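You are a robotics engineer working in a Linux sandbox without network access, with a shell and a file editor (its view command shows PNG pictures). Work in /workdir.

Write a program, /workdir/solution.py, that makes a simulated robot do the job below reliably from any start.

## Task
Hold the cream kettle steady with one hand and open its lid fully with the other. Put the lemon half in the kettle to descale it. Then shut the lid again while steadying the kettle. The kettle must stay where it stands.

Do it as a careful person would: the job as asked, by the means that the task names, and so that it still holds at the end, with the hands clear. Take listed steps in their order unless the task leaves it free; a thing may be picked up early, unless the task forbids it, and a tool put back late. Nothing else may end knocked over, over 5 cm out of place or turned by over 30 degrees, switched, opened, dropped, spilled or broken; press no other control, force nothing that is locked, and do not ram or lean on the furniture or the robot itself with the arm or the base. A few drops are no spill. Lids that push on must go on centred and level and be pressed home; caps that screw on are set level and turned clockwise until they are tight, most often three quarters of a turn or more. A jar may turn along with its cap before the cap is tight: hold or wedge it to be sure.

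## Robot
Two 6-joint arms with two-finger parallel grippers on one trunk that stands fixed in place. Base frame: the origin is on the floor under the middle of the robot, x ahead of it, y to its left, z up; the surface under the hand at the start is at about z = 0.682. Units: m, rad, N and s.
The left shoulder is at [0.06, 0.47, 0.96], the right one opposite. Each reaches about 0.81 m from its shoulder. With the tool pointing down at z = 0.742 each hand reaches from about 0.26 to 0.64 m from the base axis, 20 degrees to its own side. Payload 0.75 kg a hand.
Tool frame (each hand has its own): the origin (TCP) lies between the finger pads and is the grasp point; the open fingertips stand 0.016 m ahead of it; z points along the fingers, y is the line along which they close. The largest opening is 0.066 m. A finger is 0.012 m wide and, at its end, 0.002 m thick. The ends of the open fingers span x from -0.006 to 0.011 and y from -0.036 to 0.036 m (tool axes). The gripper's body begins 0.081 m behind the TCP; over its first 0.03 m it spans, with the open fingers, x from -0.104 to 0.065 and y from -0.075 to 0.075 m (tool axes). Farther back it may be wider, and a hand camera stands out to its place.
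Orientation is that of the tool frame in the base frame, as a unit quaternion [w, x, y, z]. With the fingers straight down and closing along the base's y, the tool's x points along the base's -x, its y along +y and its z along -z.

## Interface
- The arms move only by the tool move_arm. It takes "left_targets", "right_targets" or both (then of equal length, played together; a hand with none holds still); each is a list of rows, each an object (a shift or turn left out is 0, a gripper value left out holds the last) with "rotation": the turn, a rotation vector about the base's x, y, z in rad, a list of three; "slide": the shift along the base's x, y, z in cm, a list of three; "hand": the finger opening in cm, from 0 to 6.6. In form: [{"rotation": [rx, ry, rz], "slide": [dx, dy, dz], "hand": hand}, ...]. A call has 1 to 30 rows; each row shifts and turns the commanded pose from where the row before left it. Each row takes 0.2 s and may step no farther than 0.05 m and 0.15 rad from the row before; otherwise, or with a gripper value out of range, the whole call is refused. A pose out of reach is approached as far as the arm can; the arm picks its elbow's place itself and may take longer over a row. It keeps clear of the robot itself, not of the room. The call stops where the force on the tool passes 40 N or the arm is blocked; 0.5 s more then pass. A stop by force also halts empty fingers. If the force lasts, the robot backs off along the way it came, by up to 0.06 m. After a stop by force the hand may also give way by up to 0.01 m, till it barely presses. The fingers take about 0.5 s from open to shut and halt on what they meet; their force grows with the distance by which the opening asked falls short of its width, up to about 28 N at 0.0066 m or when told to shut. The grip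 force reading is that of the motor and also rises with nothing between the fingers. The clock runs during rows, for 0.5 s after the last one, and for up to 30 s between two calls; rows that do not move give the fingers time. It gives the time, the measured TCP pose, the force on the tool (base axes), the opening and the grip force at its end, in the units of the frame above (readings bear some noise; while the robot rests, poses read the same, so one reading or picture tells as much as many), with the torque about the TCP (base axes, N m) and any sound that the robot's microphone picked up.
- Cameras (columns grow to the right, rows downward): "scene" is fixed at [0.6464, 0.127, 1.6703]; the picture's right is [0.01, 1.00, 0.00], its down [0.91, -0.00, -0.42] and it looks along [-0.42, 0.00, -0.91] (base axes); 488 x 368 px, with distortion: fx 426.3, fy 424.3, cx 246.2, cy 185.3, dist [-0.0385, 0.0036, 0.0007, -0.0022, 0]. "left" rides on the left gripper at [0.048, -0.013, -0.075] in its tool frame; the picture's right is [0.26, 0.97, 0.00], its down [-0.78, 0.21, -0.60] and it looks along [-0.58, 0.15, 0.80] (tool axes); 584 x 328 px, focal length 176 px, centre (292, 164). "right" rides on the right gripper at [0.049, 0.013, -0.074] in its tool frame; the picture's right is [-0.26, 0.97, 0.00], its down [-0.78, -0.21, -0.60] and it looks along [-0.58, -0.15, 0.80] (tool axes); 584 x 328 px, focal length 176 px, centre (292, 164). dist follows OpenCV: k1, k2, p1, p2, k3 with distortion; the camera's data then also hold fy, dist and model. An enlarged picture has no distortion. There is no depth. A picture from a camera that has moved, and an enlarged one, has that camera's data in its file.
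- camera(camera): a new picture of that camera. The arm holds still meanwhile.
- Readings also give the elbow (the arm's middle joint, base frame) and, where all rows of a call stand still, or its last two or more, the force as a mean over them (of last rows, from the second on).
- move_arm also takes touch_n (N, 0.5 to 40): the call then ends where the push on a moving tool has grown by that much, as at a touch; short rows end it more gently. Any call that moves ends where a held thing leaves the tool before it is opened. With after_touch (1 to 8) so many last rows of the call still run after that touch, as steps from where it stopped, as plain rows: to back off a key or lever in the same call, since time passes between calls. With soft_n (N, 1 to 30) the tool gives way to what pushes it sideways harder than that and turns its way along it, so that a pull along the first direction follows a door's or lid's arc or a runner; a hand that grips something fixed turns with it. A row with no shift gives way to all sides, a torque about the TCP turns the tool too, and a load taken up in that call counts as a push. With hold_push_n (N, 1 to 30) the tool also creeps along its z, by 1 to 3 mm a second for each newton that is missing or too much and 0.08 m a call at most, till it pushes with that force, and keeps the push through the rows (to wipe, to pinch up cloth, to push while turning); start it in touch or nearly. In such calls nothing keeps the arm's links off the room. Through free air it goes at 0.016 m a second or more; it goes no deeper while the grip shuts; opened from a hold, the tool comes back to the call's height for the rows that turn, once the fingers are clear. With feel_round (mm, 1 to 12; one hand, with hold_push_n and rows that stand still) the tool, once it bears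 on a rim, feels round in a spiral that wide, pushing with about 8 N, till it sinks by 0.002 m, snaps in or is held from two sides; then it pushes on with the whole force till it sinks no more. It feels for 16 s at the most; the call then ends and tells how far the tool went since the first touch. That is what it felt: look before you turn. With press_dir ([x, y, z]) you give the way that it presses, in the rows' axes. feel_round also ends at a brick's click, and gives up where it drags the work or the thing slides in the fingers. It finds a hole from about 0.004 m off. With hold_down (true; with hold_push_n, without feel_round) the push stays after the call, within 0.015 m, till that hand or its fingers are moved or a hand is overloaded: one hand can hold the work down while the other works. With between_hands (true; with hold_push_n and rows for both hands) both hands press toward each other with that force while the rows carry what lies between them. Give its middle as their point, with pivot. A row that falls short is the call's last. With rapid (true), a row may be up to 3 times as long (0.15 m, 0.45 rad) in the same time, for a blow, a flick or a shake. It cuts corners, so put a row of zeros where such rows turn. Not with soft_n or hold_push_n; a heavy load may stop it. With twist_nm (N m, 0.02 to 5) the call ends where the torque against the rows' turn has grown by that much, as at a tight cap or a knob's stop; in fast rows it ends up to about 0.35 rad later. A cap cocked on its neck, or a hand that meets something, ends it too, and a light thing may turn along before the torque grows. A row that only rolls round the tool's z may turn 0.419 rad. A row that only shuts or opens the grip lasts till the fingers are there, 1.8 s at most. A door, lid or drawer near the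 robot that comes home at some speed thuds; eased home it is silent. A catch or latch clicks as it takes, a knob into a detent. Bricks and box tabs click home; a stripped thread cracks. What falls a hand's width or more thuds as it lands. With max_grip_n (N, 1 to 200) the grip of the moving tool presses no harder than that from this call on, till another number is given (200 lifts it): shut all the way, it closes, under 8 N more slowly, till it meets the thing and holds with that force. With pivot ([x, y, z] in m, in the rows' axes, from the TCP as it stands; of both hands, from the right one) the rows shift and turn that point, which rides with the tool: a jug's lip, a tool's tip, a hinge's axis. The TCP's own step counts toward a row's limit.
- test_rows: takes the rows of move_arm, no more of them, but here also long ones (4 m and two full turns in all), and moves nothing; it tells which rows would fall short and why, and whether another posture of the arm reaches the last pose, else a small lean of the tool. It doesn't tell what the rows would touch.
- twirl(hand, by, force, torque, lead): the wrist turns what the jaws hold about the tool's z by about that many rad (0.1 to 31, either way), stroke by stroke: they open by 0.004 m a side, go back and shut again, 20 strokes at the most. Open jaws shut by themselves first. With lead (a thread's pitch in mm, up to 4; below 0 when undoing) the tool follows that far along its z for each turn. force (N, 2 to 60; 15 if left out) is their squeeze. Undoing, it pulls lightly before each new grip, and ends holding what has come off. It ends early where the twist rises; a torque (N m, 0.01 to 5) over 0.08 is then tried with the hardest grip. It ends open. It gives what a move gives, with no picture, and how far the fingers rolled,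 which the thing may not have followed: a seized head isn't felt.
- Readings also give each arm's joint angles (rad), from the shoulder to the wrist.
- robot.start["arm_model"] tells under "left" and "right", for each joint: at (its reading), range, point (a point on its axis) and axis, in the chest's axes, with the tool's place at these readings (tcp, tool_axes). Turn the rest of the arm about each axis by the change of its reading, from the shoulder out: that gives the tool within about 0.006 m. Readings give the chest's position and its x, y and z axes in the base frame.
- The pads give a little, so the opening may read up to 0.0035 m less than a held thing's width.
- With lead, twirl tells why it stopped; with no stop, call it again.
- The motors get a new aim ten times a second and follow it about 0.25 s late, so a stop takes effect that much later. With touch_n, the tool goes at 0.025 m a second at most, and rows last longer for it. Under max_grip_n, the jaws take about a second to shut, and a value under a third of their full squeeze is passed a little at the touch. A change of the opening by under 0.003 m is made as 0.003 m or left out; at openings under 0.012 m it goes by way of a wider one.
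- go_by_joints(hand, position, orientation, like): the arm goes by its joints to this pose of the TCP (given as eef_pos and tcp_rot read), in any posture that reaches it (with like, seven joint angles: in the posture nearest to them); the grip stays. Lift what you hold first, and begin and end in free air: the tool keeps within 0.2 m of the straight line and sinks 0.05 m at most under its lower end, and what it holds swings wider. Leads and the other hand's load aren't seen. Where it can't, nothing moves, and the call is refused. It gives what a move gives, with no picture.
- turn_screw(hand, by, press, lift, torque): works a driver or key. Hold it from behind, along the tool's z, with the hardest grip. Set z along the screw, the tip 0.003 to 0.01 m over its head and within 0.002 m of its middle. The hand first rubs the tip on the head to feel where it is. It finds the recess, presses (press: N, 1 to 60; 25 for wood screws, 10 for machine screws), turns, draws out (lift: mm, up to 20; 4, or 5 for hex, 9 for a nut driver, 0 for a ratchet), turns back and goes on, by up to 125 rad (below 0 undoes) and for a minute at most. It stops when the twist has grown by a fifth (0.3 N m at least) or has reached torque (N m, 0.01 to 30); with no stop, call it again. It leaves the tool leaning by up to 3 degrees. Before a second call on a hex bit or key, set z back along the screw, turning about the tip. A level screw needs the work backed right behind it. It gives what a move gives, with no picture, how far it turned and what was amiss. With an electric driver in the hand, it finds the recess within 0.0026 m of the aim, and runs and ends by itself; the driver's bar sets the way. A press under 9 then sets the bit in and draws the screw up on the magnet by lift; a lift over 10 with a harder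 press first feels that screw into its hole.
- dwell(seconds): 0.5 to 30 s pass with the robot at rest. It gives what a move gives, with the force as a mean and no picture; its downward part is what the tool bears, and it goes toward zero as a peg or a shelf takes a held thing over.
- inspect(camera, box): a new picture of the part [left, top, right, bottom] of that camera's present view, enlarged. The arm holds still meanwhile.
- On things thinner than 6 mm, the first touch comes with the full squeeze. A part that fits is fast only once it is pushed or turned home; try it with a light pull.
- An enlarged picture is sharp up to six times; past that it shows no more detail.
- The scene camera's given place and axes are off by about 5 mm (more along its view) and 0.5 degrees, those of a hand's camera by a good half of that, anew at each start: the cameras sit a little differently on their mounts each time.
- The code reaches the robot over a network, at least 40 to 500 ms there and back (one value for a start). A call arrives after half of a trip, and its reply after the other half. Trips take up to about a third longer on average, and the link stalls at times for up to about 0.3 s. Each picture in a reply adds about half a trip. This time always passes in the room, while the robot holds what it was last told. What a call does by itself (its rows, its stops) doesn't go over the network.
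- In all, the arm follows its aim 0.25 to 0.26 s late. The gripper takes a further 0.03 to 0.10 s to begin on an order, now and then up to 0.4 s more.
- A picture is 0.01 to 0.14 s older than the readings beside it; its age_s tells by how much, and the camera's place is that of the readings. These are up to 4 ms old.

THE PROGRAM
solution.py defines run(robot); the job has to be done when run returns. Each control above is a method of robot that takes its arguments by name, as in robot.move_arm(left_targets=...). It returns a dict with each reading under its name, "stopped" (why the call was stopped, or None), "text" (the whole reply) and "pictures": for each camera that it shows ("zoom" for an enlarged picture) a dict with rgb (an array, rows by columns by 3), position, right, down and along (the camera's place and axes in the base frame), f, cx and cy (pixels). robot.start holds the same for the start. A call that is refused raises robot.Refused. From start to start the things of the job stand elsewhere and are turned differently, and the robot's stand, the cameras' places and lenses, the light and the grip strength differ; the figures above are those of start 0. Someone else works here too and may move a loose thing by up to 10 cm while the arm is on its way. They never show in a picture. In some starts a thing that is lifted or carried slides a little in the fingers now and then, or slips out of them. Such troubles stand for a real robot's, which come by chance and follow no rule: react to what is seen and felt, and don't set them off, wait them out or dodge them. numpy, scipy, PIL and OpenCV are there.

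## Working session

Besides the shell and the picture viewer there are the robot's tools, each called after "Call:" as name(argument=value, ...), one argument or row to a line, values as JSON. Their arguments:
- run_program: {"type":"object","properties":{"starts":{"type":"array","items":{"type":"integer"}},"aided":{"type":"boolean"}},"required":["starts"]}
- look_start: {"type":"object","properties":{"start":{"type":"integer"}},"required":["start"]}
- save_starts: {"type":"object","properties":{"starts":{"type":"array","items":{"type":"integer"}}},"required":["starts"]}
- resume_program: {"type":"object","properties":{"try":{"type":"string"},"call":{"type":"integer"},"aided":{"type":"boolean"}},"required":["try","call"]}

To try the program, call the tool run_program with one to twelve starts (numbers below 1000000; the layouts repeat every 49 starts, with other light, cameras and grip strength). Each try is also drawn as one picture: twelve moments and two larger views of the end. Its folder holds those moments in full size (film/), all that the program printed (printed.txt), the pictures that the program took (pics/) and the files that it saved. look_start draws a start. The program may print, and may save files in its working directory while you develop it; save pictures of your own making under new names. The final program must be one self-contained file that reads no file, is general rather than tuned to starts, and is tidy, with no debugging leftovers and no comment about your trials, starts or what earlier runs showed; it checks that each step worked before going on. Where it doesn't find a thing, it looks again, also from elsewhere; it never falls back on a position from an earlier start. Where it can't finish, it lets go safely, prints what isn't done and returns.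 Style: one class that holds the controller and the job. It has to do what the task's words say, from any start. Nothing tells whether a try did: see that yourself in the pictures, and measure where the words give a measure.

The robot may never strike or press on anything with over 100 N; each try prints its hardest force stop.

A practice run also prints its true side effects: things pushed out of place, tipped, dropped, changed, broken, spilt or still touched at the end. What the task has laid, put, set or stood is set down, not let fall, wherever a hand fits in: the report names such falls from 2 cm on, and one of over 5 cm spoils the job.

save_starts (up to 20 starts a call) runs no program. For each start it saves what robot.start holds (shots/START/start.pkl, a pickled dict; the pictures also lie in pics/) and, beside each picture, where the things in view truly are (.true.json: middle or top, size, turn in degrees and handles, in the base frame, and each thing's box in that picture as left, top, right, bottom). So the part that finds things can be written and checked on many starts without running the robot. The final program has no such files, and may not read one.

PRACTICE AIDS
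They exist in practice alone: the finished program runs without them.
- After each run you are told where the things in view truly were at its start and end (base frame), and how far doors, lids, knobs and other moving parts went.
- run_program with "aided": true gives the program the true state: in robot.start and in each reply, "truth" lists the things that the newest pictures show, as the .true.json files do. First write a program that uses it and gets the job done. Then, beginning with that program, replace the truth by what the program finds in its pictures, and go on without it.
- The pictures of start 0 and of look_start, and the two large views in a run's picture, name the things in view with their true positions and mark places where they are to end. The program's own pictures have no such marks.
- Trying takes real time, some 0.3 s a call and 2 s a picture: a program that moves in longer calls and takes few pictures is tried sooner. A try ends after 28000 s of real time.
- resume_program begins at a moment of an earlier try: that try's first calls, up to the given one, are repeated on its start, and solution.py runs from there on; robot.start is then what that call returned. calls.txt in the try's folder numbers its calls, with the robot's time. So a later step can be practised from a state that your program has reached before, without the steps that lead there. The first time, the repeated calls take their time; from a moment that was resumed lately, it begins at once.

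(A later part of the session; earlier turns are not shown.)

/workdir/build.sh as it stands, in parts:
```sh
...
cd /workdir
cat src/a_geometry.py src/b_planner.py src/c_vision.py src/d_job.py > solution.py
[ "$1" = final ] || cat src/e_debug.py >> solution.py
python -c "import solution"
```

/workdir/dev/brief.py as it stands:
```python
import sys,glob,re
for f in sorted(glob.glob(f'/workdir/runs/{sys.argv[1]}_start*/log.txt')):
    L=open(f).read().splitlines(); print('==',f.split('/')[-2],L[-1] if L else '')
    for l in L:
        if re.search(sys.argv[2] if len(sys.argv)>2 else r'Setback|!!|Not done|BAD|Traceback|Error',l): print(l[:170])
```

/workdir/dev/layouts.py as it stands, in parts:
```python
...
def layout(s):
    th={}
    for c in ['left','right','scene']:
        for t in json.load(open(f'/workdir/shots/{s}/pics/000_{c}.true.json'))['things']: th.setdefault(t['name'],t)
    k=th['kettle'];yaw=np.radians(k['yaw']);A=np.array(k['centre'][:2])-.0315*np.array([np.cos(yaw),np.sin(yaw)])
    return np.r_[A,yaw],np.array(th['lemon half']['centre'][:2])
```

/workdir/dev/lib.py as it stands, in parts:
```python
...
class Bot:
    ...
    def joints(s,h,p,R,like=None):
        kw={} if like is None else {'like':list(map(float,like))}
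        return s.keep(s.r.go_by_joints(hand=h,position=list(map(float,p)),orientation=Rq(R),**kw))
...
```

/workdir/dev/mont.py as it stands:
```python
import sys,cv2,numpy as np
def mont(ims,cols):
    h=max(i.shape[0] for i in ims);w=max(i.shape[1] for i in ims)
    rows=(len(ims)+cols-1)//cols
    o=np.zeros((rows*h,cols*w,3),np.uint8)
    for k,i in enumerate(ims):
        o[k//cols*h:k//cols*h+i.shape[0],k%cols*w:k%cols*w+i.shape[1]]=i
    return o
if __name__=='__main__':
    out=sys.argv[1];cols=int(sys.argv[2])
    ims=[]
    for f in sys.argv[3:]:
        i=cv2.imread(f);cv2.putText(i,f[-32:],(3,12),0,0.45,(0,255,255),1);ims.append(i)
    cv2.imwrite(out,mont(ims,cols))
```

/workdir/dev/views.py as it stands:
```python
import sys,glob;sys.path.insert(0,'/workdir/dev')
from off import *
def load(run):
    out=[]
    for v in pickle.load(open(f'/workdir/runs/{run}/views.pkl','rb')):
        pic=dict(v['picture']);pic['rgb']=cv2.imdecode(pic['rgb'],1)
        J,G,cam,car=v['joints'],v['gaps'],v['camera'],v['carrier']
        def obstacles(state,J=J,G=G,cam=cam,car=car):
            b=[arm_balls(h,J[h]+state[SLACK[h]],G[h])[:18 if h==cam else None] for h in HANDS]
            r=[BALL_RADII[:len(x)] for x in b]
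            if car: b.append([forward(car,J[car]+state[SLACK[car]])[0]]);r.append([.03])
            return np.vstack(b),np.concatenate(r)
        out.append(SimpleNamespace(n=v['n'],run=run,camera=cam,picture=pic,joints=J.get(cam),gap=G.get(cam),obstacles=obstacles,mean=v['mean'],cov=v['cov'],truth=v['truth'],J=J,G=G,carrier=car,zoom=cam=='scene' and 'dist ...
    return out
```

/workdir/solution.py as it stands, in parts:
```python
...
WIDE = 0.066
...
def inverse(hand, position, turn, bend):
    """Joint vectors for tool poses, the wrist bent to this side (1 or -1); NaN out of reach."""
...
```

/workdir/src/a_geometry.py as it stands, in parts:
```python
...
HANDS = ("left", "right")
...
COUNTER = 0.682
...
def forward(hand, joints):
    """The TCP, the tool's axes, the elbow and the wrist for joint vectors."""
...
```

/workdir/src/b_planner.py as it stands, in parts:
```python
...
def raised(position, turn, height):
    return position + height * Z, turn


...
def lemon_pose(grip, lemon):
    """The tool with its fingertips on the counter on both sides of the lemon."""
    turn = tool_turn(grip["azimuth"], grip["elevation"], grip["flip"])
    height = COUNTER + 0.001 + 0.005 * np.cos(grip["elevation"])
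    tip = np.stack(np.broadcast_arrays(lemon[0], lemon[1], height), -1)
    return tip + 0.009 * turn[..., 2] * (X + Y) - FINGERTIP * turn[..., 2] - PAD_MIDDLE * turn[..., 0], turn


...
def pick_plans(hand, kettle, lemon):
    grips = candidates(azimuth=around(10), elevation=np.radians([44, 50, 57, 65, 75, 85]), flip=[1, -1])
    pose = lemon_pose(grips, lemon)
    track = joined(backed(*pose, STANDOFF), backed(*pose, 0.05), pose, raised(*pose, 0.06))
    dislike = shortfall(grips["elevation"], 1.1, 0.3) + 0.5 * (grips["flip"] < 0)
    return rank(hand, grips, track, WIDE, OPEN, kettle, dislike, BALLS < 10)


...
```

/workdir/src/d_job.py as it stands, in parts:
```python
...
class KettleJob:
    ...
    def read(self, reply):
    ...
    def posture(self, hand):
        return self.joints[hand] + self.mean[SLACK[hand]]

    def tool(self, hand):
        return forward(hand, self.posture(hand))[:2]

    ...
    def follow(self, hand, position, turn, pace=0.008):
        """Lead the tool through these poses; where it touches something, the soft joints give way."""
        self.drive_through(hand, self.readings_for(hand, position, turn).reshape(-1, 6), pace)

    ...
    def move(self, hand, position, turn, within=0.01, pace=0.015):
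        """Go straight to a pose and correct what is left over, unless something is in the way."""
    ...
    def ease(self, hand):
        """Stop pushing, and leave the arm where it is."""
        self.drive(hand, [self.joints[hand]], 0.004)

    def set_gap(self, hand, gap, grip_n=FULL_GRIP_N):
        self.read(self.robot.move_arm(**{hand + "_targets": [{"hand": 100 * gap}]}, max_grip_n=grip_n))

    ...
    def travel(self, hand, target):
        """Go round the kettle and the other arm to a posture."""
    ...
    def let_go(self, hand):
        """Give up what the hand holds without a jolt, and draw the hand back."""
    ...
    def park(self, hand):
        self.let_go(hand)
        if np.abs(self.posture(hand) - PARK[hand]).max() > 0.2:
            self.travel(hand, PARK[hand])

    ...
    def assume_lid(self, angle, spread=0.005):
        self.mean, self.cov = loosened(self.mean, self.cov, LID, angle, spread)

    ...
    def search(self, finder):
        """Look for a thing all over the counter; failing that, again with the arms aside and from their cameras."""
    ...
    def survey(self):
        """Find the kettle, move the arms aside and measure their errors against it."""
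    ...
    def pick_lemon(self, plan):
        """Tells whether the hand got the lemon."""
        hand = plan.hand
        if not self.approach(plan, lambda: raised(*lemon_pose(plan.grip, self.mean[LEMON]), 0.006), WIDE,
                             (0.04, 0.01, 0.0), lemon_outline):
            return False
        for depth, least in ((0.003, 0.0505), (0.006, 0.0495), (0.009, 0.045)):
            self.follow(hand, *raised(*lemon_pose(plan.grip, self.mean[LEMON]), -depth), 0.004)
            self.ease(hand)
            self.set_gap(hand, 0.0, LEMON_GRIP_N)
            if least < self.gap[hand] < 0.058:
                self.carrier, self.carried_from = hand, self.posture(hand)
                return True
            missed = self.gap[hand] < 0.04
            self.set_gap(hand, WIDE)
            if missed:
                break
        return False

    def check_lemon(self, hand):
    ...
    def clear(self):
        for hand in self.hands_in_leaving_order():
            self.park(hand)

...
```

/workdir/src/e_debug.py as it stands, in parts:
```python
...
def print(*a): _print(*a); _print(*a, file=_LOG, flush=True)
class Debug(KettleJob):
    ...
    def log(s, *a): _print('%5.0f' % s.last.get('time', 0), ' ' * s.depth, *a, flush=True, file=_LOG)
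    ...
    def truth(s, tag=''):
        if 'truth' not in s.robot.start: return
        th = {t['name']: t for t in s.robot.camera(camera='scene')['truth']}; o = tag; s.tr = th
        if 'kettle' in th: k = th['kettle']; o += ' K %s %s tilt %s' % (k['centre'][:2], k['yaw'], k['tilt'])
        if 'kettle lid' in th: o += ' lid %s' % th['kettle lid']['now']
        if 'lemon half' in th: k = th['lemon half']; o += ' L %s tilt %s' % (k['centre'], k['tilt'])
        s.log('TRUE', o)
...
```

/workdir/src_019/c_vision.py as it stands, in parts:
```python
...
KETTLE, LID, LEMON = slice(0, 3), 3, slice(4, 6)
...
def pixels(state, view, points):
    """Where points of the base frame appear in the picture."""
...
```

```bash
cd /workdir && ls runs/020_start1 | tr '\n' ' '; for s in 1 6 7 30; do echo == $s; grep -vE "^ *[0-9]+ +(see|TRUE  K|>)" runs/020_start$s/log.txt | cut -c1-150 | sed 's/K \[.*lid -0.0//'; done
```

```text
calls.txt film film.png log.txt pics printed.txt rec.pkl solution.py v01.jpg v02.jpg v03.jpg v04.jpg v05.jpg v06.jpg v07.jpg v08.jpg v09.jpg v10.jpg v11.jpg v12.jpg v13.jpg v14.jpg v15.jpg v16.jpg v17.jpg v18.jpg v19.jpg views.pkl == 1
    8   plan right 0.6 {'azimuth': 250.0, 'elevation': 50.0, 'flip': 1.0}
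   23   move r err [ 0.5 -0.1 -1.6] calls 1 F13 strain 0.8
   25   move r err [-0.7 -0.8 -0.7] calls 1 F14 strain 1.0
   26   move r err [-0.4  0.4  0.1] calls 1 F12 strain 0.8
   28   follow r err [ 1.5 -0.5  5.1] F32 strain [-0.9 -0.2 -4.8]
   31   gap r 0.0 -> 0.0489 6.6
   32   gap r 0.066 -> 0.0633 0.0
   33   !! stopped in row 3 (right hand): the force on the tool passed its limit at 40 [] {'left': 3, 'right': 9}
   33  TRUE after pick_lemon  L [0.401, -0.262, 0.695] tilt 0
ERR the right arm was stopped
   38  move r err [ 0.5 -0.6 -1.8] calls 1 F16 strain 1.8
   43   plan right 0.0 {'azimuth': 140.0, 'elevation': 85.0, 'flip': 1.0}
   45   gap r 0.066 -> 0.0656 0.2
   51   move r err [1.8 0.8 1.2] calls 1 F12 strain 1.4
   52   move r err [1.3 0.2 0.6] calls 1 F15 strain 0.9
   53   move r err [1.3 0.8 0.4] calls 1 F14 strain 0.2
   55   follow r err [2.4 1.2 6.2] F32 strain [-1.2 -0.5 -5.7]
   58   gap r 0.0 -> 0.0495 11.9
   60   gap r 0.066 -> 0.0656 0.1
   61   follow r err [ 1.4 -0.4  8.5] F34 strain [-1.1  0.6 -8.4]
   64   gap r 0.0 -> 0.0494 13.4
   66   gap r 0.066 -> 0.066 0.1
   68   !! stopped in row 3 (right hand): the force on the tool passed its limit at 42 [] {'left': 1, 'right': 3}
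   68  TRUE after pick_lemon  L [0.399, -0.264, 0.695] tilt 0
ERR the right arm was stopped
   70  move r err [-2.5 -0.9 -1.6] calls 1 F10 strain 3.0
   73   plan right 0.1 {'azimuth': 280.0, 'elevation': 65.0, 'flip': 1.0}
   80   move r err [ 0.3 -1.2  1.6] calls 1 F14 strain 2.1
   82   move r err [1.2 0.5 0.1] calls 1 F14 strain 0.5
   83   move r err [1.3 0.3 0.5] calls 1 F14 strain 0.7
   84   follow r err [ 3.1 -0.8  4.6] F24 strain [-2.4 -0.4 -4.5]
   87   gap r 0.0 -> 0.044 27.3
   88   !! stopped in row 1 (right hand): the force on the tool passed its limit at 49 [] {'left': 1, 'right': 5}
   88   gap r 0.066 -> 0.0609 0.0
   90   !! stopped in row 4 (right hand): the force on the tool passed its limit at 40 [] {'left': 1, 'right': 6}
   90  TRUE after pick_lemon  L [0.404, -0.264, 0.695] tilt 1
ERR the right arm was stopped
   93  move r err [-2.  -0.1 -2.9] calls 1 F17 strain 1.9
== 6
    9   plan right 1.0 {'azimuth': 190.0, 'elevation': 50.0, 'flip': 1.0}
   22   move r err [ 1.5 -0.5 -0.5] calls 1 F15 strain 0.8
   22  TRUE after pick_lemon  L [0.434, -0.16, 0.695] tilt 0
   26  move r err [-0.1 -1.7  0.4] calls 1 F17 strain 0.1
   32   plan right 0.1 {'azimuth': 220.0, 'elevation': 85.0, 'flip': 1.0}
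   38   move r err [ 0.1 -0.   1.2] calls 1 F16 strain 1.2
   39   move r err [-0.7  1.1  0. ] calls 1 F17 strain 1.3
   41   move r err [ 0.2  0.3 -0.3] calls 1 F17 strain 1.1
   42   follow r err [-0.1  1.5  5.9] F19 strain [ 1.  -1.2 -6.1]
   45   gap r 0.0 -> 0.0495 11.6
   46   gap r 0.066 -> 0.0655 0.1
   47   follow r err [1.8 5.5 9.4] F26 strain [-2.1 -5.1 -9.1]
   50   gap r 0.0 -> 0.0495 11.0
   51   gap r 0.066 -> 0.0658 0.1
   52   follow r err [ 1.2  6.1 12.7] F34 strain [ -1.4  -5.9 -12.6]
   55   gap r 0.0 -> 0.0488 11.1
   55  TRUE after pick_lemon  L [0.435, -0.161, 0.695] tilt 0
   57  move r err [-0.5 -1.3 -0.7] calls 1 F20 strain 0.3
   57  G 0.0485 12.5
   63  follow r err [ 1.2 -0.3 -0.1] F17 strain [-0.7  0.4  0.6]
   63  move r err [-0.3 -1.2 -0.1] calls 1 F17 strain 1.0
   63  G 0.0485 12.0
   73  follow r err [-0.3  0.1 -0.8] F21 strain [ 0.  -0.1  0. ]
   73  move r err [ 0.1  0.3 -0.8] calls 1 F21 strain 0.1
   73  G 0.0485 12.2
   77  follow r err [ 1.1 -1.1 -1.4] F7 strain [0. 0. 0.]
   77  move r err [-1.1 -1.1 -1.4] calls 1 F7 strain 0.0
   77  G 0.0485 12.3
   77  TRUE shaken  L [0.433, -0.163, 0.752] tilt 0
   79  move r err [-0.5  0.4  0.6] calls 1 F17 strain 1.5
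   80  follow r err [0.5 1.7 1.5] F9 strain [ 0.5 -0.6 -1.5]
   81  gap r 0.066 -> 0.0655 0.1
   84  move r err [-0.2 -0.1  1.3] calls 1 F19 strain 0.0
   87   plan right 0.1 {'azimuth': 270.0, 'elevation': 65.0, 'flip': 1.0}
   93   move r err [-1.  -0.3 -1.6] calls 1 F14 strain 0.4
   95   move r err [-1.1  0.8  0.5] calls 1 F15 strain 1.3
   96   move r err [-0.8 -0.4  0.1] calls 1 F15 strain 1.6
   97   follow r err [-0.4  2.2  5.7] F29 strain [ 0.6 -1.7 -5.6]
  100   gap r 0.0 -> 0.0447 30.0
  101   gap r 0.066 -> 0.0658 0.1
  102   follow r err [-1.5  5.5  8.8] F15 strain [ 0.8 -5.1 -8.6]
  105   gap r 0.0 -> 0.0447 31.1
  106   gap r 0.066 -> 0.0645 0.0
  107   !! stopped in row 3 (right hand): the force on the tool passed its limit at 40 [] {'left': 1, 'right': 4}
  107  TRUE after pick_lemon  L [0.442, -0.161, 0.695] tilt 0
ERR the right arm was stopped
  110  move r err [-2.7 -0.9 -3.3] calls 1 F17 strain 3.4
== 7
    8   plan right 0.6 {'azimuth': 270.0, 'elevation': 50.0, 'flip': 1.0}
   22   move r err [-0.6 -0.1 -1.4] calls 1 F14 strain 1.0
   24   move r err [-0.5  0.  -1. ] calls 1 F14 strain 1.7
   25   move r err [-0.5  1.7  1. ] calls 1 F13 strain 1.1
   26   follow r err [-0.8 -1.6  6.9] F31 strain [ 0.2  1.6 -5.8]
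   29   gap r 0.0 -> 0.0459 6.5
   30   gap r 0.066 -> 0.0653 0.0
   31   follow r err [-2.2 -2.7  8.8] F23 strain [ 2.6  3.1 -9.2]
   35   gap r 0.0 -> 0.0452 6.6
   36   gap r 0.066 -> 0.0646 0.0
   37   !! stopped in row 3 (right hand): the force on the tool passed its limit at 40 [] {'left': 3, 'right': 3}
   37  TRUE after pick_lemon  L [0.348, -0.127, 0.695] tilt 0
ERR the right arm was stopped
   41  move r err [-2.7  0.3 -1.9] calls 1 F17 strain 2.0
   46   plan right 0.0 {'azimuth': 230.0, 'elevation': 85.0, 'flip': 1.0}
   51   move r err [ 1.  -0.4 -0.6] calls 1 F16 strain 1.0
   52   move r err [-0.2  0.2  1.2] calls 1 F16 strain 1.2
   53   move r err [0.3 0.3 0.6] calls 1 F16 strain 0.4
   55   follow r err [-0.9 -1.   7.9] F31 strain [ 0.6  1.2 -7.8]
   57   gap r 0.0 -> 0.0488 10.9
   58   gap r 0.066 -> 0.0658 0.1
   60   follow r err [-1.1 -2.9 10.9] F27 strain [  2.3   3.8 -11.5]
   62   gap r 0.0 -> 0.0494 10.8
   63   gap r 0.066 -> 0.0659 0.1
   65   !! stopped in row 4 (right hand): the force on the tool passed its limit at 40 [] {'left': 1, 'right': 3}
   65  TRUE after pick_lemon  L [0.353, -0.13, 0.695] tilt 0
ERR the right arm was stopped
   67  move r err [-1.7 -0.3 -4.2] calls 1 F18 strain 3.4
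   70   plan right 0.1 {'azimuth': 170.0, 'elevation': 65.0, 'flip': 1.0}
   76   move r err [ 1.4 -0.6  0.5] calls 1 F15 strain 1.0
   76  TRUE after pick_lemon  L [0.319, -0.168, 0.695] tilt 0
   80  move r err [-0.9 -0.9 -1.5] calls 1 F17 strain 1.1
== 30
    8   plan right 0.7 {'azimuth': 280.0, 'elevation': 50.0, 'flip': 1.0}
   20   move r err [0.2 0.1 0.1] calls 1 F14 strain 0.5
   21   move r err [ 0.6 -0.2 -0.1] calls 1 F14 strain 0.5
   23   move r err [-0.7  0.6  1.3] calls 1 F15 strain 1.2
   24   follow r err [ 1.1 -0.5  4.9] F30 strain [-0.6  1.3 -4.3]
   26   gap r 0.0 -> 0.049 7.4
   28   gap r 0.066 -> 0.0656 0.0
   30   follow r err [ 1.6 -4.   7.8] F20 strain [-1.7  4.1 -8. ]
   33   gap r 0.0 -> 0.0495 6.9
   34   gap r 0.066 -> 0.066 0.0
   36   follow r err [ 2.  -5.7 11.1] F34 strain [ -2.1   5.7 -11.3]
   39   gap r 0.0 -> 0.0492 7.5
   39  TRUE after pick_lemon  L [0.347, -0.102, 0.695] tilt 0
   42  move r err [-1.  -1.1 -1.8] calls 1 F18 strain 1.2
   42  G 0.0488 7.1
   48  !! stopped in row 25 (right hand): the held thing left the tool; the commanded ['heard: thud'] {'left': 2, 'right': 1}
ERR the right hand lost its hold
   49  gap r 0.044 -> 0.0436 0.0
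   52  move r err [-1.1 -1.9 -4.1] calls 1 F16 strain 3.6
   57   plan right 0.0 {'azimuth': 280.0, 'elevation': 85.0, 'flip': 1.0}
   59   gap r 0.066 -> 0.0656 0.0
   64   move r err [0.6 0.5 0.9] calls 1 F15 strain 0.9
   66   move r err [ 1.3 -0.4  0.6] calls 1 F15 strain 1.3
   67   move r err [0.8 1.2 1. ] calls 1 F15 strain 1.9
   68   follow r err [ 1.5 -1.6  5.6] F21 strain [-2.3  2.8 -6.1]
   70   gap r 0.0 -> 0.0503 13.3
   72   gap r 0.066 -> 0.066 0.1
   74   !! stopped in row 3 (right hand): the force on the tool passed its limit at 40 [] {'left': 1, 'right': 5}
   74  TRUE after pick_lemon  L [0.315, -0.137, 0.695] tilt 0
ERR the right arm was stopped
   76  move r err [-2.7 -2.5 -4.7] calls 1 F14 strain 3.3
   79   plan right 0.1 {'azimuth': 300.0, 'elevation': 65.0, 'flip': 1.0}
   85   move r err [ 1.5 -0.   0.1] calls 1 F14 strain 1.1
   86   move r err [0.5 0.5 0.5] calls 1 F14 strain 1.2
   88   move r err [ 1.   0.9 -0.1] calls 1 F14 strain 1.0
   89   follow r err [ 0.9 -1.9  4.6] F27 strain [-1.1  0.5 -4.3]
   91   gap r 0.0 -> 0.0479 27.6
   93   gap r 0.066 -> 0.0658 0.2
   94   follow r err [ 1.7 -4.1  8.1] F24 strain [-1.6  4.1 -8.1]
   97   gap r 0.0 -> 0.0479 28.0
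   98   gap r 0.066 -> 0.0659 0.0
   99   !! stopped in row 3 (right hand): the force on the tool passed its limit at 40 [] {'left': 1, 'right': 3}
   99  TRUE after pick_lemon  L [0.316, -0.135, 0.695] tilt 0
ERR the right arm was stopped
  103  move r err [-1.7 -2.1 -2.6] calls 1 F15 strain 1.4
```

```bash
cd /workdir/dev && cat > t_gap.py <<'E'
from views import *
for r in sorted(glob.glob(f'/workdir/runs/{sys.argv[1]}_*')):
    R=pickle.load(open(r+'/rec.pkl','rb'))
    for h in HANDS:
        on=False;o=''
        for a,b in zip(R,R[1:]):
            z=forward(h,b['q'][h])[0][2]
            if not on and a['gap'][h]>.06 and .04<b['gap'][h]<.056 and z<.73: on=True;t0=b['t'];o=f'{r[-8:]} {h[0]} t{t0:.0f}:'
            if on:
                o+=' %.1f@%.0fs/z%.0f%s'%(b['gap'][h]*1e3,b['t']-t0,z*100,'!' if b['st'] else '')
                if b['gap'][h]>.057 or b['gap'][h]<.03 or b['st']: on=False;print(o)
E
python t_gap.py 019; grep -n -iE "lemon|gap" ../runs/017_start30/printed.txt | sed -n 1,30p | cut -c1-160
```

```text
9_start0 l t124: 48.1@0s/z70 48.1@2s/z76 48.1@4s/z104 48.1@5s/z110 48.1@7s/z120 48.1@9s/z100 48.1@11s/z96 48.1@13s/z93 48.1@15s/z88 60.0@16s/z88
9_start0 r t94: 49.0@0s/z70 49.0@1s/z71 49.0@6s/z71 49.0@7s/z70 66.0@8s/z70
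9_start1 r t161: 49.2@0s/z70 48.7@2s/z76 48.7@4s/z86 48.7@7s/z98 48.7@10s/z76 48.6@12s/z70 65.7@13s/z70
9_start1 r t207: 50.1@0s/z70 50.1@2s/z76 50.1@4s/z87 50.1@8s/z76 50.1@11s/z70 66.0@11s/z70
9_start1 r t240: 50.3@0s/z70 50.3@2s/z76 50.4@7s/z70 66.0@8s/z70
_start30 r t85: 50.0@0s/z70 49.7@2s/z76 49.7@3s/z85 38.7@5s/z95!
_start30 r t128: 47.7@0s/z70 32.3@4s/z76!
_start30 r t161: 47.8@0s/z70 47.8@2s/z76 47.8@4s/z88 47.8@5s/z98 47.8@7s/z95 47.8@9s/z92 47.8@11s/z89 59.8@12s/z89
9_start4 l t122: 48.3@0s/z70 48.1@3s/z76 48.1@5s/z106 47.8@6s/z106 47.8@8s/z108 47.8@9s/z100 47.8@12s/z96 47.8@14s/z92 47.8@17s/z88 59.7@19s/z88
9_start6 l t137: 48.5@0s/z70 48.5@2s/z76 38.0@4s/z87!
9_start6 l t177: 45.2@0s/z70 15.2@3s/z73!
9_start6 r t106: 50.0@0s/z71 50.0@1s/z72 31.0@4s/z72!
9_start7 r t83: 50.7@0s/z70 49.5@2s/z76 49.5@4s/z85 49.5@6s/z95 49.4@7s/z76 49.4@9s/z70 65.9@10s/z70
9_start7 r t119: 49.8@0s/z70 49.7@2s/z76 49.7@4s/z85 40.6@6s/z93!
9_start7 r t154: 49.4@0s/z70 21.8@3s/z76!
9_start7 r t185: 49.5@0s/z70 49.7@2s/z76 49.7@4s/z85 49.7@6s/z92 49.7@7s/z104 40.0@9s/z76!
9_start8 r t98: 47.9@0s/z70 47.5@2s/z76 47.5@4s/z83 47.5@6s/z97 47.5@8s/z97 47.5@10s/z94 47.5@12s/z92 47.5@14s/z89 59.8@16s/z89
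9_start9 l t156: 48.4@0s/z70 48.4@2s/z76 48.4@4s/z102 48.4@6s/z110 48.4@7s/z99 48.4@8s/z95 48.4@10s/z91 48.4@13s/z87 60.4@14s/z87
9_start9 r t126: 50.0@0s/z70 50.0@1s/z71 50.0@8s/z71 49.6@9s/z70 65.6@10s/z70
14:   13    gap l 0.044 -> 0.044 0.0
19:   28    gap l 0.0 -> 0.0204 28.1
20:   29    lean l [-1.5  0.  -5. ] moved [-1.7 -1.4 -0.7] F16 gap 0.0203
23:   30    gap r 0.048 -> 0.048 0.2
28:   40    gap r 0.0 -> 0.0228 28.0
31:   41    lean r [0.3 0.  3. ] moved [ 2.2 -0.7  2.3] F12 gap 0.0228
32:   42    lean r [0.6 0.  6. ] moved [ 6.4 -1.4 14.2] F10 gap 0.0229
33:   43    lean l [-1.5  0.  -5. ] moved [-1.2 -0.9 -1.1] F13 gap 0.0203
37:   47   gap r 0.044 -> 0.0438 0.1
40:   49    plan right 3.0 {'pitch': 42.0, 'skew': -0.0, 'last_pitch': 45.0, 'veer': -15.0, 'roll': -35.0, 'lever': 0.055, 'aside': -0.0, 'gap': 0.066, 'flip': 
41:   51    gap r 0.066 -> 0.0658 0.0
60:   73    gap l 0.044 -> 0.0441 0.1
68:   82    gap l 0.044 -> 0.0441 0.0
73:   97    gap l 0.0 -> 0.02 28.4
74:   98    lean l [-1.5  0.  -5. ] moved [-1.7 -1.6  2.1] F15 gap 0.02
77:   99    gap r 0.048 -> 0.0478 0.1
82:  112    gap r 0.0 -> 0.022 27.9
85:  113    lean r [0.3 0.  3. ] moved [-0.6 -0.4 -1. ] F15 gap 0.022
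86:  114    lean r [0.6 0.  6. ] moved [ 0.8 -1.5  2.5] F12 gap 0.022
87:  115    lean l [-1.5  0.  -5. ] moved [-0.3 -1.3  0.7] F15 gap 0.02
91:  118   gap r 0.044 -> 0.0439 0.1
94:  121    plan right 3.0 {'pitch': 42.0, 'skew': -0.0, 'last_pitch': 45.0, 'veer': -15.0, 'roll': -35.0, 'lever': 0.055, 'aside': -0.0, 'gap': 0.066, 'flip': 
95:  122    gap r 0.066 -> 0.0659 0.0
117:  145  > pick_lemon
119:  149   gap r 0.066 -> 0.0659 0.1
124:  156  TRUE after pick_lemon K [0.354, 0.121] 100.0 tilt 1 lid 81.9 L [0.355, -0.05, 0.695] tilt 0
125:Setback while trying to put the lemon half in the kettle: the thing is no longer where it was
129:  164    gap l 0.044 -> 0.0439 0.1
135:  171  > pick_lemon
137:  174   gap r 0.066 -> 0.0659 0.2
```

```bash
cd /workdir && python dev/mont.py /tmp/m.png 2 runs/020_start6/v1{0,1}.jpg runs/020_start30/v0{8,9}.jpg; python - <<'E'
import json
for t in json.load(open('/workdir/shots/30/pics/000_scene.true.json'))['things']:
    if 'lemon' in t['name']: print(t)
E
```

```text
{'name': 'lemon half', 'centre': [0.341, -0.104, 0.695], 'size': [0.053, 0.053, 0.026], 'yaw': -149.0, 'tilt': 0, 'foot_top_z': [0.682, 0.708], 'box': [163, 242, 188, 267]}
```

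View /tmp/m.png

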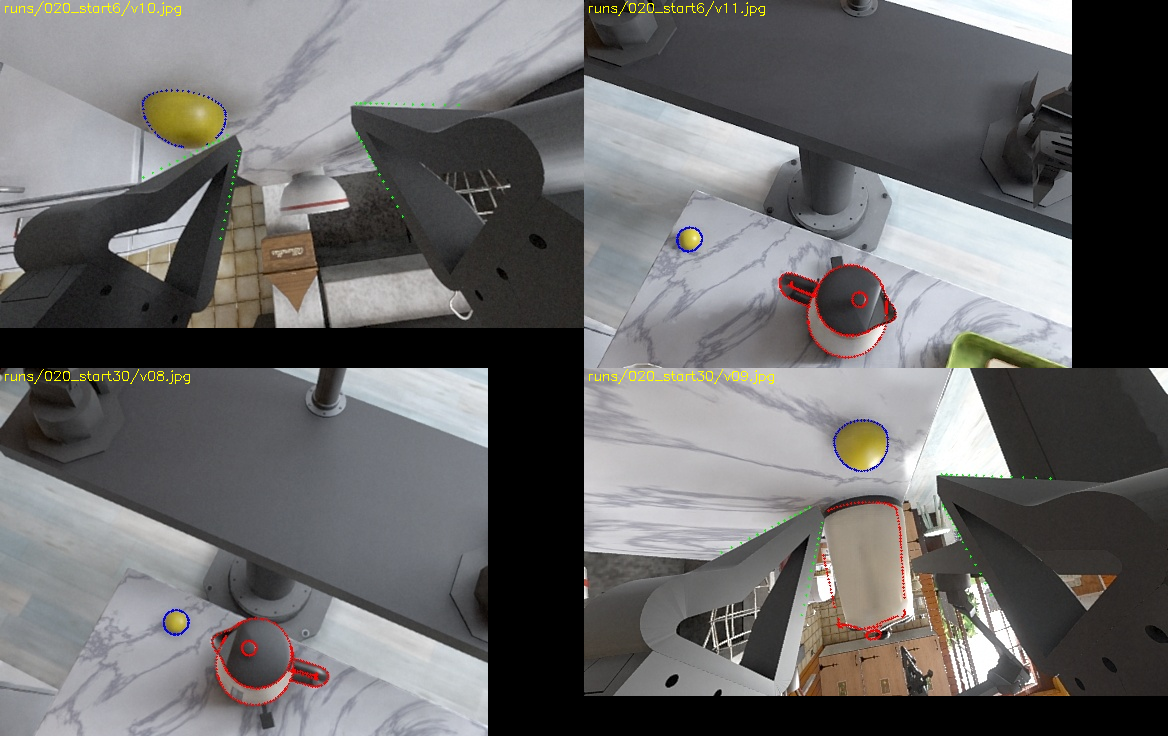

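```bash
cd /workdir
python - <<'E'
def sub(f,a,b,n=1):
    s=open(f).read(); assert s.count(a)>=1,(f,a); assert n==0 or s.count(a)==n,(f,a,s.count(a)); open(f,'w').write(s.replace(a,b))
B,C,D,E_='src/b_planner.py','src/c_vision.py','src/d_job.py','src/e_debug.py'
sub(B,'COUNTER + 0.001 + 0.005 * np.cos','COUNTER + 0.002 + 0.005 * np.cos')
sub(D,'''        for depth, least in ((0.003, 0.0505), (0.006, 0.0495), (0.009, 0.045)):
            self.follow(hand, *raised(*lemon_pose(plan.grip, self.mean[LEMON]), -depth), 0.004)
            self.ease(hand)
            self.set_gap(hand, 0.0, LEMON_GRIP_N)
            if least < self.gap[hand] < 0.058:
                self.carrier, self.carried_from = hand, self.posture(hand)
                return True
            missed = self.gap[hand] < 0.04
            self.set_gap(hand, WIDE)
            if missed:
                break
        return False
''','''        self.follow(hand, *lemon_pose(plan.grip, self.mean[LEMON]), 0.004)
        self.ease(hand)
        self.set_gap(hand, 0.0, LEMON_GRIP_N)
        if not 0.04 < self.gap[hand] < 0.058:
            self.set_gap(hand, WIDE)
            return False
        self.carrier, self.carried_from = hand, self.posture(hand)
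        return True
''')
E
cat > dev/exp_lemon.py <<'E'

def rel(d, h):
    d.truth(); P, T = d.tool(h)
    l = d.tr.get('lemon half')
    d.log('G', d.gap[h], d.last[h + '_grasp_force'], 'rel', np.round((np.array(l['centre']) - P) @ T * 1e3) if l else None, l and l['tilt'])
def run(robot):
    global LEMON_GRIP_N
    d = Debug(robot); h = 'right'
    try:
        d.survey(); d.assume_lid(0.0)
        for n, force in enumerate((14., 14., 14., 14., 7., 7.)):
            try:
                LEMON_GRIP_N = force
                d.search(search_lemon)
                p = pick_plans(h, d.mean[KETTLE], d.mean[LEMON])[0]
                if not d.pick_lemon(p): d.park('right'); continue
                P, T = d.tool(h); rel(d, h)
                d.move(h, P + [0, 0, .035], T); rel(d, h)
                for a in (1, 0, 1, 0):
                    d.move(h, P + [0.04 * a, -0.04 * a, 0.035 + .04 * a], T); rel(d, h)
                d.let_go(h); d.travel(h, inverse(h, P + [0, -.12, .2], T, np.sign(d.joints[h][4])))
            except RuntimeError as e:
                print('ERR', e); d.clear()
    finally:
        _p.dump(d.rec, open('rec.pkl', 'wb')); _p.dump(d.views, open('views.pkl', 'wb'))
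E
./build.sh && cat dev/exp_lemon.py >> solution.py && python -c "import solution"
```

```text
(no output)
```

Call:
run_program(
  starts=[6,7,30],
  aided=true,
)

```text
start 6: the program ran to its end; ended at 200 s after 189 calls; force stops 0; side effects: none; picture: runs/021_start6/film.png
truly, at the start (base frame, m): kettle middle [0.47, 0.189, 0.78], turned -89.0 degrees; kettle lid middle [0.471, 0.217, 0.881], turned to -0.0 degrees (shut 0.0, open 82.0); lemon half middle [0.428, -0.087, 0.695], turned 0.0 degrees; kettle switch middle [0.374, 0.164, 0.704], turned to -0.0 degrees (shut 0.0, open 14.0); lid middle [0.57, 0.365, 0.777], turned -81.0 degrees
truly, at the end (base frame, m): kettle middle [0.47, 0.189, 0.78], turned -89.0 degrees; kettle lid middle [0.471, 0.217, 0.881], turned to -0.0 degrees (shut 0.0, open 82.0); lemon half middle [0.437, -0.088, 0.695], turned 0.0 degrees; mixing bowl middle [0.77, -0.06, 0.728], turned -90.0 degrees; kettle switch middle [0.374, 0.164, 0.704], turned to -0.0 degrees (shut 0.0, open 14.0); lid middle [0.57, 0.365, 0.777], turned -81.0 degrees
truly, parts that move: kettle lid turns from 0 (shut) to 82 (open) degrees: -0 at the start, -0 to -0 on the way, -0 at the end; kettle switch turns from 0 (shut) to 14 (open) degrees: -0 at the start, -0 to -0 on the way, -0 at the end; igniter button slides from 0 (shut) to 4 (open) mm: -0 at the start, -0 to -0 on the way, -0 at the end

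start 7: the program ran to its end; ended at 175 s after 170 calls; force stops 0; side effects: none; picture: runs/021_start7/film.png
truly, at the start (base frame, m): kettle middle [0.372, 0.121, 0.78], turned 173.0 degrees; kettle lid middle [0.4, 0.117, 0.881], turned to -0.0 degrees (shut 0.0, open 82.0); lemon half middle [0.343, -0.124, 0.695], turned -176.0 degrees; kettle switch middle [0.36, 0.22, 0.704], turned to -0.0 degrees (shut 0.0, open 14.0); lid middle [0.52, 0.365, 0.777], turned -81.0 degrees; apricot jam jar middle [0.52, 0.365, 0.731], turned -81.0 degrees
truly, at the end (base frame, m): kettle middle [0.372, 0.121, 0.78], turned 173.0 degrees; kettle lid middle [0.4, 0.117, 0.881], turned to -0.0 degrees (shut 0.0, open 82.0); lemon half middle [0.335, -0.048, 0.695], turned -177.0 degrees; lid middle [0.52, 0.365, 0.777], turned -81.0 degrees; mixing bowl middle [0.72, -0.06, 0.728], turned -90.0 degrees; kettle switch middle [0.36, 0.22, 0.704], turned to -0.0 degrees (shut 0.0, open 14.0); apricot jam jar middle [0.52, 0.365, 0.731], turned -81.0 degrees; slice of bread middle [0.449, 0.56, 0.694]
truly, parts that move: kettle lid turns from 0 (shut) to 82 (open) degrees: -0 at the start, -0 to -0 on the way, -0 at the end; kettle switch turns from 0 (shut) to 14 (open) degrees: -0 at the start, -0 to -0 on the way, -0 at the end; igniter button slides from 0 (shut) to 4 (open) mm: -0 at the start, -0 to -0 on the way, -0 at the end

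start 30: the program ran to its end; ended at 155 s after 148 calls; force stops 0; side effects: none; picture: runs/021_start30/film.png
truly, at the start (base frame, m): kettle middle [0.35, 0.117, 0.78], turned 97.0 degrees; kettle lid middle [0.353, 0.089, 0.881], turned to -0.0 degrees (shut 0.0, open 82.0); lemon half middle [0.341, -0.104, 0.695], turned -149.0 degrees; lid middle [0.52, 0.315, 0.777], turned -81.0 degrees; kettle switch middle [0.443, 0.153, 0.704], turned to -0.0 degrees (shut 0.0, open 14.0); apricot jam jar middle [0.52, 0.315, 0.731], turned -81.0 degrees
truly, at the end (base frame, m): kettle middle [0.35, 0.117, 0.78], turned 97.0 degrees; kettle lid middle [0.353, 0.089, 0.881], turned to -0.0 degrees (shut 0.0, open 82.0); lemon half middle [0.4, -0.249, 0.695], turned -142.0 degrees; lid middle [0.52, 0.315, 0.777], turned -81.0 degrees; slice of bread middle [0.449, 0.51, 0.694]; bread tray middle [0.45, 0.58, 0.704], turned -90.0 degrees
truly, parts that move: kettle lid turns from 0 (shut) to 82 (open) degrees: -0 at the start, -0 to -0 on the way, -0 at the end; kettle switch turns from 0 (shut) to 14 (open) degrees: -0 at the start, -0 to -0 on the way, -0 at the end; toaster browning dial turns from 0 (shut) to 180 (open) degrees: 90 at the start, 90 to 90 on the way, 90 at the end; igniter button slides from 0 (shut) to 4 (open) mm: -0 at the start, -0 to -0 on the way, -0 at the end
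ERR the right hand lost its hold
ERR the right hand lost its hold
ERR the right hand lost its hold
```

```bash
cd /workdir && python dev/brief.py 021 ' G |!!|ERR|gap r 0.0 ' | cut -c1-110
```

```text
== 021_start30   152  move r err [-1.8 -1.4 -2.6] calls 1 F10 strain 3.5
   24   gap r 0.0 -> 0.0494 12.5
   24  G 0.0494 12.5 rel [5. 1. 5.] 0
   26  G 0.0492 11.4 rel [5. 1. 6.] 0
   28  G 0.0492 11.9 rel [4. 0. 6.] 0
   31  G 0.0492 12.1 rel [4. 1. 5.] 0
   33  G 0.0492 11.7 rel [4. 1. 6.] 0
   36  G 0.049 13.2 rel [5. 2. 6.] 0
   53   gap r 0.0 -> 0.0495 12.0
   53  G 0.0495 12.0 rel [6. 0. 5.] 0
   54  G 0.0491 12.4 rel [7. 1. 5.] 0
   57  !! stopped in row 8 (right hand): the held thing left the tool; the commanded  [] {'left': 6, 'right': 
ERR the right hand lost its hold
   88   gap r 0.0 -> 0.0487 13.1
   88  G 0.0487 13.1 rel [5. 6. 6.] 0
   89  G 0.0484 11.8 rel [3. 4. 6.] 1
   92  !! stopped in row 6 (right hand): the held thing left the tool; the commanded  [] {'left': 2, 'right': 
ERR the right hand lost its hold
  111   gap r 0.0 -> 0.0493 6.0
  111  G 0.0493 6.0 rel [ 5. -7.  6.] 0
  113  G 0.0492 6.0 rel [ 5. -7.  7.] 0
  115  G 0.0492 5.4 rel [ 6. -5.  8.] 0
  118  G 0.0492 5.8 rel [ 5. -6.  8.] 0
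  120  G 0.0492 6.2 rel [ 5. -5.  8.] 0
  123  G 0.0492 6.1 rel [ 5. -5.  7.] 0
  143   gap r 0.0 -> 0.0495 6.6
  143  G 0.0495 6.6 rel [6. 6. 6.] 0
  145  G 0.0494 6.1 rel [5. 5. 7.] 0
  148  !! stopped in row 9 (right hand): the held thing left the tool; the commanded  [] {'left': 1, 'right': 
ERR the right hand lost its hold
== 021_start6   199  move r err [ 0.4 -1.   0.8] calls 1 F19 strain 0.4
   27   gap r 0.0 -> 0.0493 11.8
   27  G 0.0493 11.8 rel [ 6. -6.  5.] 1
   29  G 0.0488 12.1 rel [ 8. -6.  6.] 1
   31  G 0.0488 12.1 rel [ 6. -6.  5.] 1
   34  G 0.0488 12.3 rel [ 7. -6.  6.] 1
   37  G 0.0488 12.4 rel [ 6. -5.  5.] 1
   40  G 0.0488 12.3 rel [ 7. -7.  6.] 1
   58   gap r 0.0 -> 0.0493 11.4
   58  G 0.0493 11.4 rel [10. -7.  5.] 1
   60  G 0.0488 12.3 rel [10. -7.  5.] 1
   62  G 0.0488 12.4 rel [10. -6.  5.] 1
   64  G 0.0488 12.3 rel [10. -8.  4.] 1
   67  G 0.0488 12.4 rel [ 9. -6.  4.] 0
   70  G 0.0488 12.4 rel [11. -7.  6.] 1
   88   gap r 0.0 -> 0.049 11.5
   88  G 0.049 11.5 rel [10. -7.  5.] 0
   90  G 0.0488 12.4 rel [10. -8.  5.] 0
   93  G 0.0488 12.2 rel [11. -7.  5.] 0
   96  G 0.0488 12.7 rel [10. -9.  5.] 0
   98  G 0.0488 12.1 rel [10. -6.  5.] 0
  101  G 0.0483 12.9 rel [10. -9.  6.] 1
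  119   gap r 0.0 -> 0.0488 12.9
  119  G 0.0488 12.9 rel [10. -9.  5.] 0
  121  G 0.0485 12.9 rel [11. -8.  5.] 0
  124  G 0.0485 12.2 rel [12. -7.  5.] 0
  126  G 0.0485 12.0 rel [12. -9.  5.] 0
  129  G 0.0485 12.5 rel [12. -7.  5.] 0
  132  G 0.0485 12.5 rel [10. -9.  5.] 0
  150   gap r 0.0 -> 0.0505 5.2
  150  G 0.0505 5.2 rel [10. -9.  5.] 0
  152  G 0.0503 4.5 rel [10. -9.  5.] 0
  155  G 0.0503 5.3 rel [11. -7.  6.] 0
  157  G 0.0503 4.5 rel [ 9. -9.  5.] 0
  159  G 0.0503 4.9 rel [ 9. -7.  4.] 0
  162  G 0.0503 4.6 rel [10. -9.  6.] 0
  181   gap r 0.0 -> 0.0503 5.0
  181  G 0.0503 5.0 rel [ 10. -10.   5.] 0
  183  G 0.05 4.4 rel [ 10. -10.   6.] 0
  185  G 0.05 4.4 rel [10. -8.  5.] 0
  188  G 0.05 4.2 rel [ 10. -10.   6.] 0
  190  G 0.05 3.9 rel [11. -8.  6.] 0
  192  G 0.05 4.1 rel [ 10. -11.   6.] 0
== 021_start7   173  move r err [0.  0.7 0.7] calls 1 F19 strain 1.3
   37   gap r 0.0 -> 0.0485 11.1
   37  G 0.0485 11.1 rel [ 2.  9. 10.] 0
   39  G 0.0481 12.7 rel [ 3.  9. 10.] 0
   41  G 0.0481 12.7 rel [ 0.  8. 10.] 0
   44  G 0.0481 11.9 rel [ 3.  9. 10.] 0
   46  G 0.0481 12.6 rel [ 1.  8. 10.] 0
   48  G 0.0481 11.8 rel [ 3.  9. 10.] 0
   66   gap r 0.0 -> 0.0481 10.8
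   66  G 0.0481 10.8 rel [ 6. 11.  8.] 0
   68  G 0.0478 12.0 rel [ 5. 10.  9.] 0
   70  G 0.0478 11.9 rel [3. 9. 9.] 0
   72  G 0.0478 11.8 rel [ 6. 10.  9.] 0
   74  G 0.0478 11.6 rel [ 4. 10.  9.] 1
   77  G 0.0478 11.8 rel [ 5. 10.  9.] 1
   94   gap r 0.0 -> 0.0482 12.3
   94  G 0.0482 12.3 rel [ 5. 11.  9.] 0
   96  G 0.0482 12.5 rel [ 4. 11.  9.] 0
   98  G 0.0482 12.5 rel [ 3. 11. 10.] 0
  100  G 0.0482 11.9 rel [ 4. 11.  9.] 0
  103  G 0.0482 12.3 rel [ 2. 11. 10.] 1
  105  G 0.0482 11.9 rel [ 4. 11.  9.] 1
  124   gap r 0.0 -> 0.0513 5.1
  124  G 0.0513 5.1 rel [17.  6.  6.] 0
  126  G 0.0497 5.5 rel [17.  6.  6.] 1
  129  G 0.0497 5.3 rel [15.  8.  7.] 1
  131  G 0.0497 5.9 rel [17.  6.  6.] 1
  134  G 0.0497 6.2 rel [16.  8.  7.] 1
  137  G 0.0497 5.7 rel [16.  7.  5.] 1
  154   gap r 0.0 -> 0.0501 5.1
  154  G 0.0501 5.1 rel [17.  4.  6.] 0
  156  G 0.0499 4.4 rel [18.  5.  6.] 1
  159  G 0.0499 4.6 rel [16.  6.  6.] 0
  161  G 0.0499 4.3 rel [17.  6.  6.] 0
  164  G 0.0499 4.3 rel [17.  6.  7.] 0
  167  G 0.0499 4.3 rel [17.  6.  6.] 0
```

```bash
cd /workdir/dev && cat > t_edge.py <<'E'
from views import *
from scipy.optimize import least_squares
for run,n,px in(('020_start6',11,[(109,192),(48,310),(400,280)]),('020_start30',8,[(127,200),(50,320),(440,345)])):
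    v=[v for v in load(run) if v.n==n][0]
    print(run,[least_squares(lambda p:pixels(v.mean,v,np.r_[p,COUNTER])-u,[.4,0]).x.round(3) for u in px])
from collections import Counter
c=Counter()
for s in range(49):
    th={}
    for cam in ['left','right','scene']:
        for t in json.load(open(f'/workdir/shots/{s}/pics/000_{cam}.true.json'))['things']: th.setdefault(t['name'],t)
    k,l=layout(s)
    j=[t['centre'][:2] for n,t in th.items() if n=='lid'];b=[t['centre'][:2] for n,t in th.items() if n=='mixing bowl']
    print(s,j,b,l,k[:2].round(2),end=' | ' if s%2==0 else '\n')
E
python t_edge.py
```

```text
020_start6 [array([ 0.328, -0.193]), array([ 0.611, -0.189]), array([0.295, 0.477])]
020_start30 [array([ 0.277, -0.262]), array([ 0.571, -0.279]), array([0.289, 0.465])]
0 [[0.52, 0.365]] [] [ 0.467 -0.033] [0.45 0.15] | 1 [[0.57, 0.265]] [] [ 0.399 -0.261] [0.44 0.08]
2 [[0.52, 0.265]] [] [ 0.385 -0.252] [0.54 0.09] | 3 [[0.52, 0.315]] [] [ 0.299 -0.18 ] [0.51 0.1 ]
4 [[0.52, 0.365]] [] [ 0.419 -0.055] [0.42 0.19] | 5 [] [] [ 0.551 -0.177] [0.47 0.01]
6 [[0.57, 0.365]] [] [ 0.428 -0.087] [0.47 0.22] | 7 [[0.52, 0.365]] [] [ 0.343 -0.124] [0.4  0.12]
8 [[0.52, 0.315]] [] [ 0.437 -0.062] [0.35 0.11] | 9 [[0.52, 0.315]] [] [ 0.445 -0.123] [0.55 0.16]
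10 [[0.52, 0.315]] [] [ 0.47  -0.086] [0.38 0.12] | 11 [[0.52, 0.315]] [] [ 0.485 -0.162] [0.42 0.1 ]
12 [[0.52, 0.215]] [] [ 0.533 -0.156] [0.54 0.02] | 13 [[0.52, 0.265]] [] [ 0.533 -0.138] [0.43 0.05]
14 [[0.47, 0.265]] [] [ 0.469 -0.186] [0.36 0.05] | 15 [[0.52, 0.315]] [] [ 0.443 -0.097] [0.43 0.12]
16 [[0.52, 0.365]] [] [ 0.326 -0.051] [0.52 0.07] | 17 [[0.57, 0.315]] [] [ 0.454 -0.133] [0.43 0.11]
18 [[0.52, 0.365]] [] [ 0.359 -0.145] [0.51 0.14] | 19 [[0.47, 0.265]] [] [ 0.368 -0.248] [ 0.48 -0.04]
20 [] [] [ 0.502 -0.17 ] [0.44 0.14] | 21 [[0.52, 0.315]] [] [ 0.515 -0.043] [0.5  0.16]
22 [[0.52, 0.365]] [] [ 0.518 -0.035] [0.44 0.16] | 23 [[0.52, 0.365]] [] [ 0.463 -0.109] [0.35 0.13]
24 [[0.52, 0.265]] [] [ 0.424 -0.142] [0.4  0.09] | 25 [[0.52, 0.315]] [] [ 0.308 -0.088] [0.48 0.14]
26 [[0.52, 0.315]] [] [ 0.379 -0.057] [0.4  0.15] | 27 [[0.52, 0.365]] [] [ 0.438 -0.142] [0.46 0.19]
28 [[0.52, 0.265]] [] [ 0.472 -0.25 ] [0.41 0.07] | 29 [[0.52, 0.265]] [] [ 0.326 -0.073] [0.48 0.07]
30 [[0.52, 0.315]] [] [ 0.341 -0.104] [0.35 0.09] | 31 [[0.52, 0.315]] [] [ 0.389 -0.102] [0.43 0.12]
32 [[0.52, 0.365]] [] [ 0.29  -0.032] [0.44 0.11] | 33 [[0.52, 0.265]] [] [ 0.304 -0.171] [ 0.45 -0.  ]
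34 [[0.52, 0.365]] [] [ 0.329 -0.149] [0.49 0.22] | 35 [[0.52, 0.315]] [] [ 0.401 -0.022] [0.54 0.11]
36 [[0.52, 0.365]] [] [ 0.5   -0.066] [0.45 0.15] | 37 [[0.52, 0.315]] [] [ 0.408 -0.131] [0.51 0.17]
38 [[0.57, 0.315]] [] [ 0.56  -0.095] [0.48 0.11] | 39 [[0.52, 0.315]] [] [0.372 0.005] [0.39 0.14]
40 [[0.57, 0.315]] [] [ 0.519 -0.125] [0.43 0.1 ] | 41 [[0.52, 0.265]] [] [ 0.456 -0.174] [0.48 0.02]
42 [[0.57, 0.315]] [] [ 0.372 -0.137] [0.46 0.16] | 43 [[0.52, 0.315]] [] [ 0.436 -0.136] [0.5  0.08]
44 [] [] [ 0.432 -0.034] [0.39 0.13] | 45 [[0.52, 0.315]] [] [ 0.384 -0.177] [0.43 0.05]
46 [[0.52, 0.265]] [] [ 0.531 -0.148] [0.35 0.03] | 47 [[0.52, 0.315]] [] [ 0.46  -0.076] [0.45 0.13]
48 [[0.57, 0.365]] [] [ 0.43  -0.104] [0.46 0.15] | 
```

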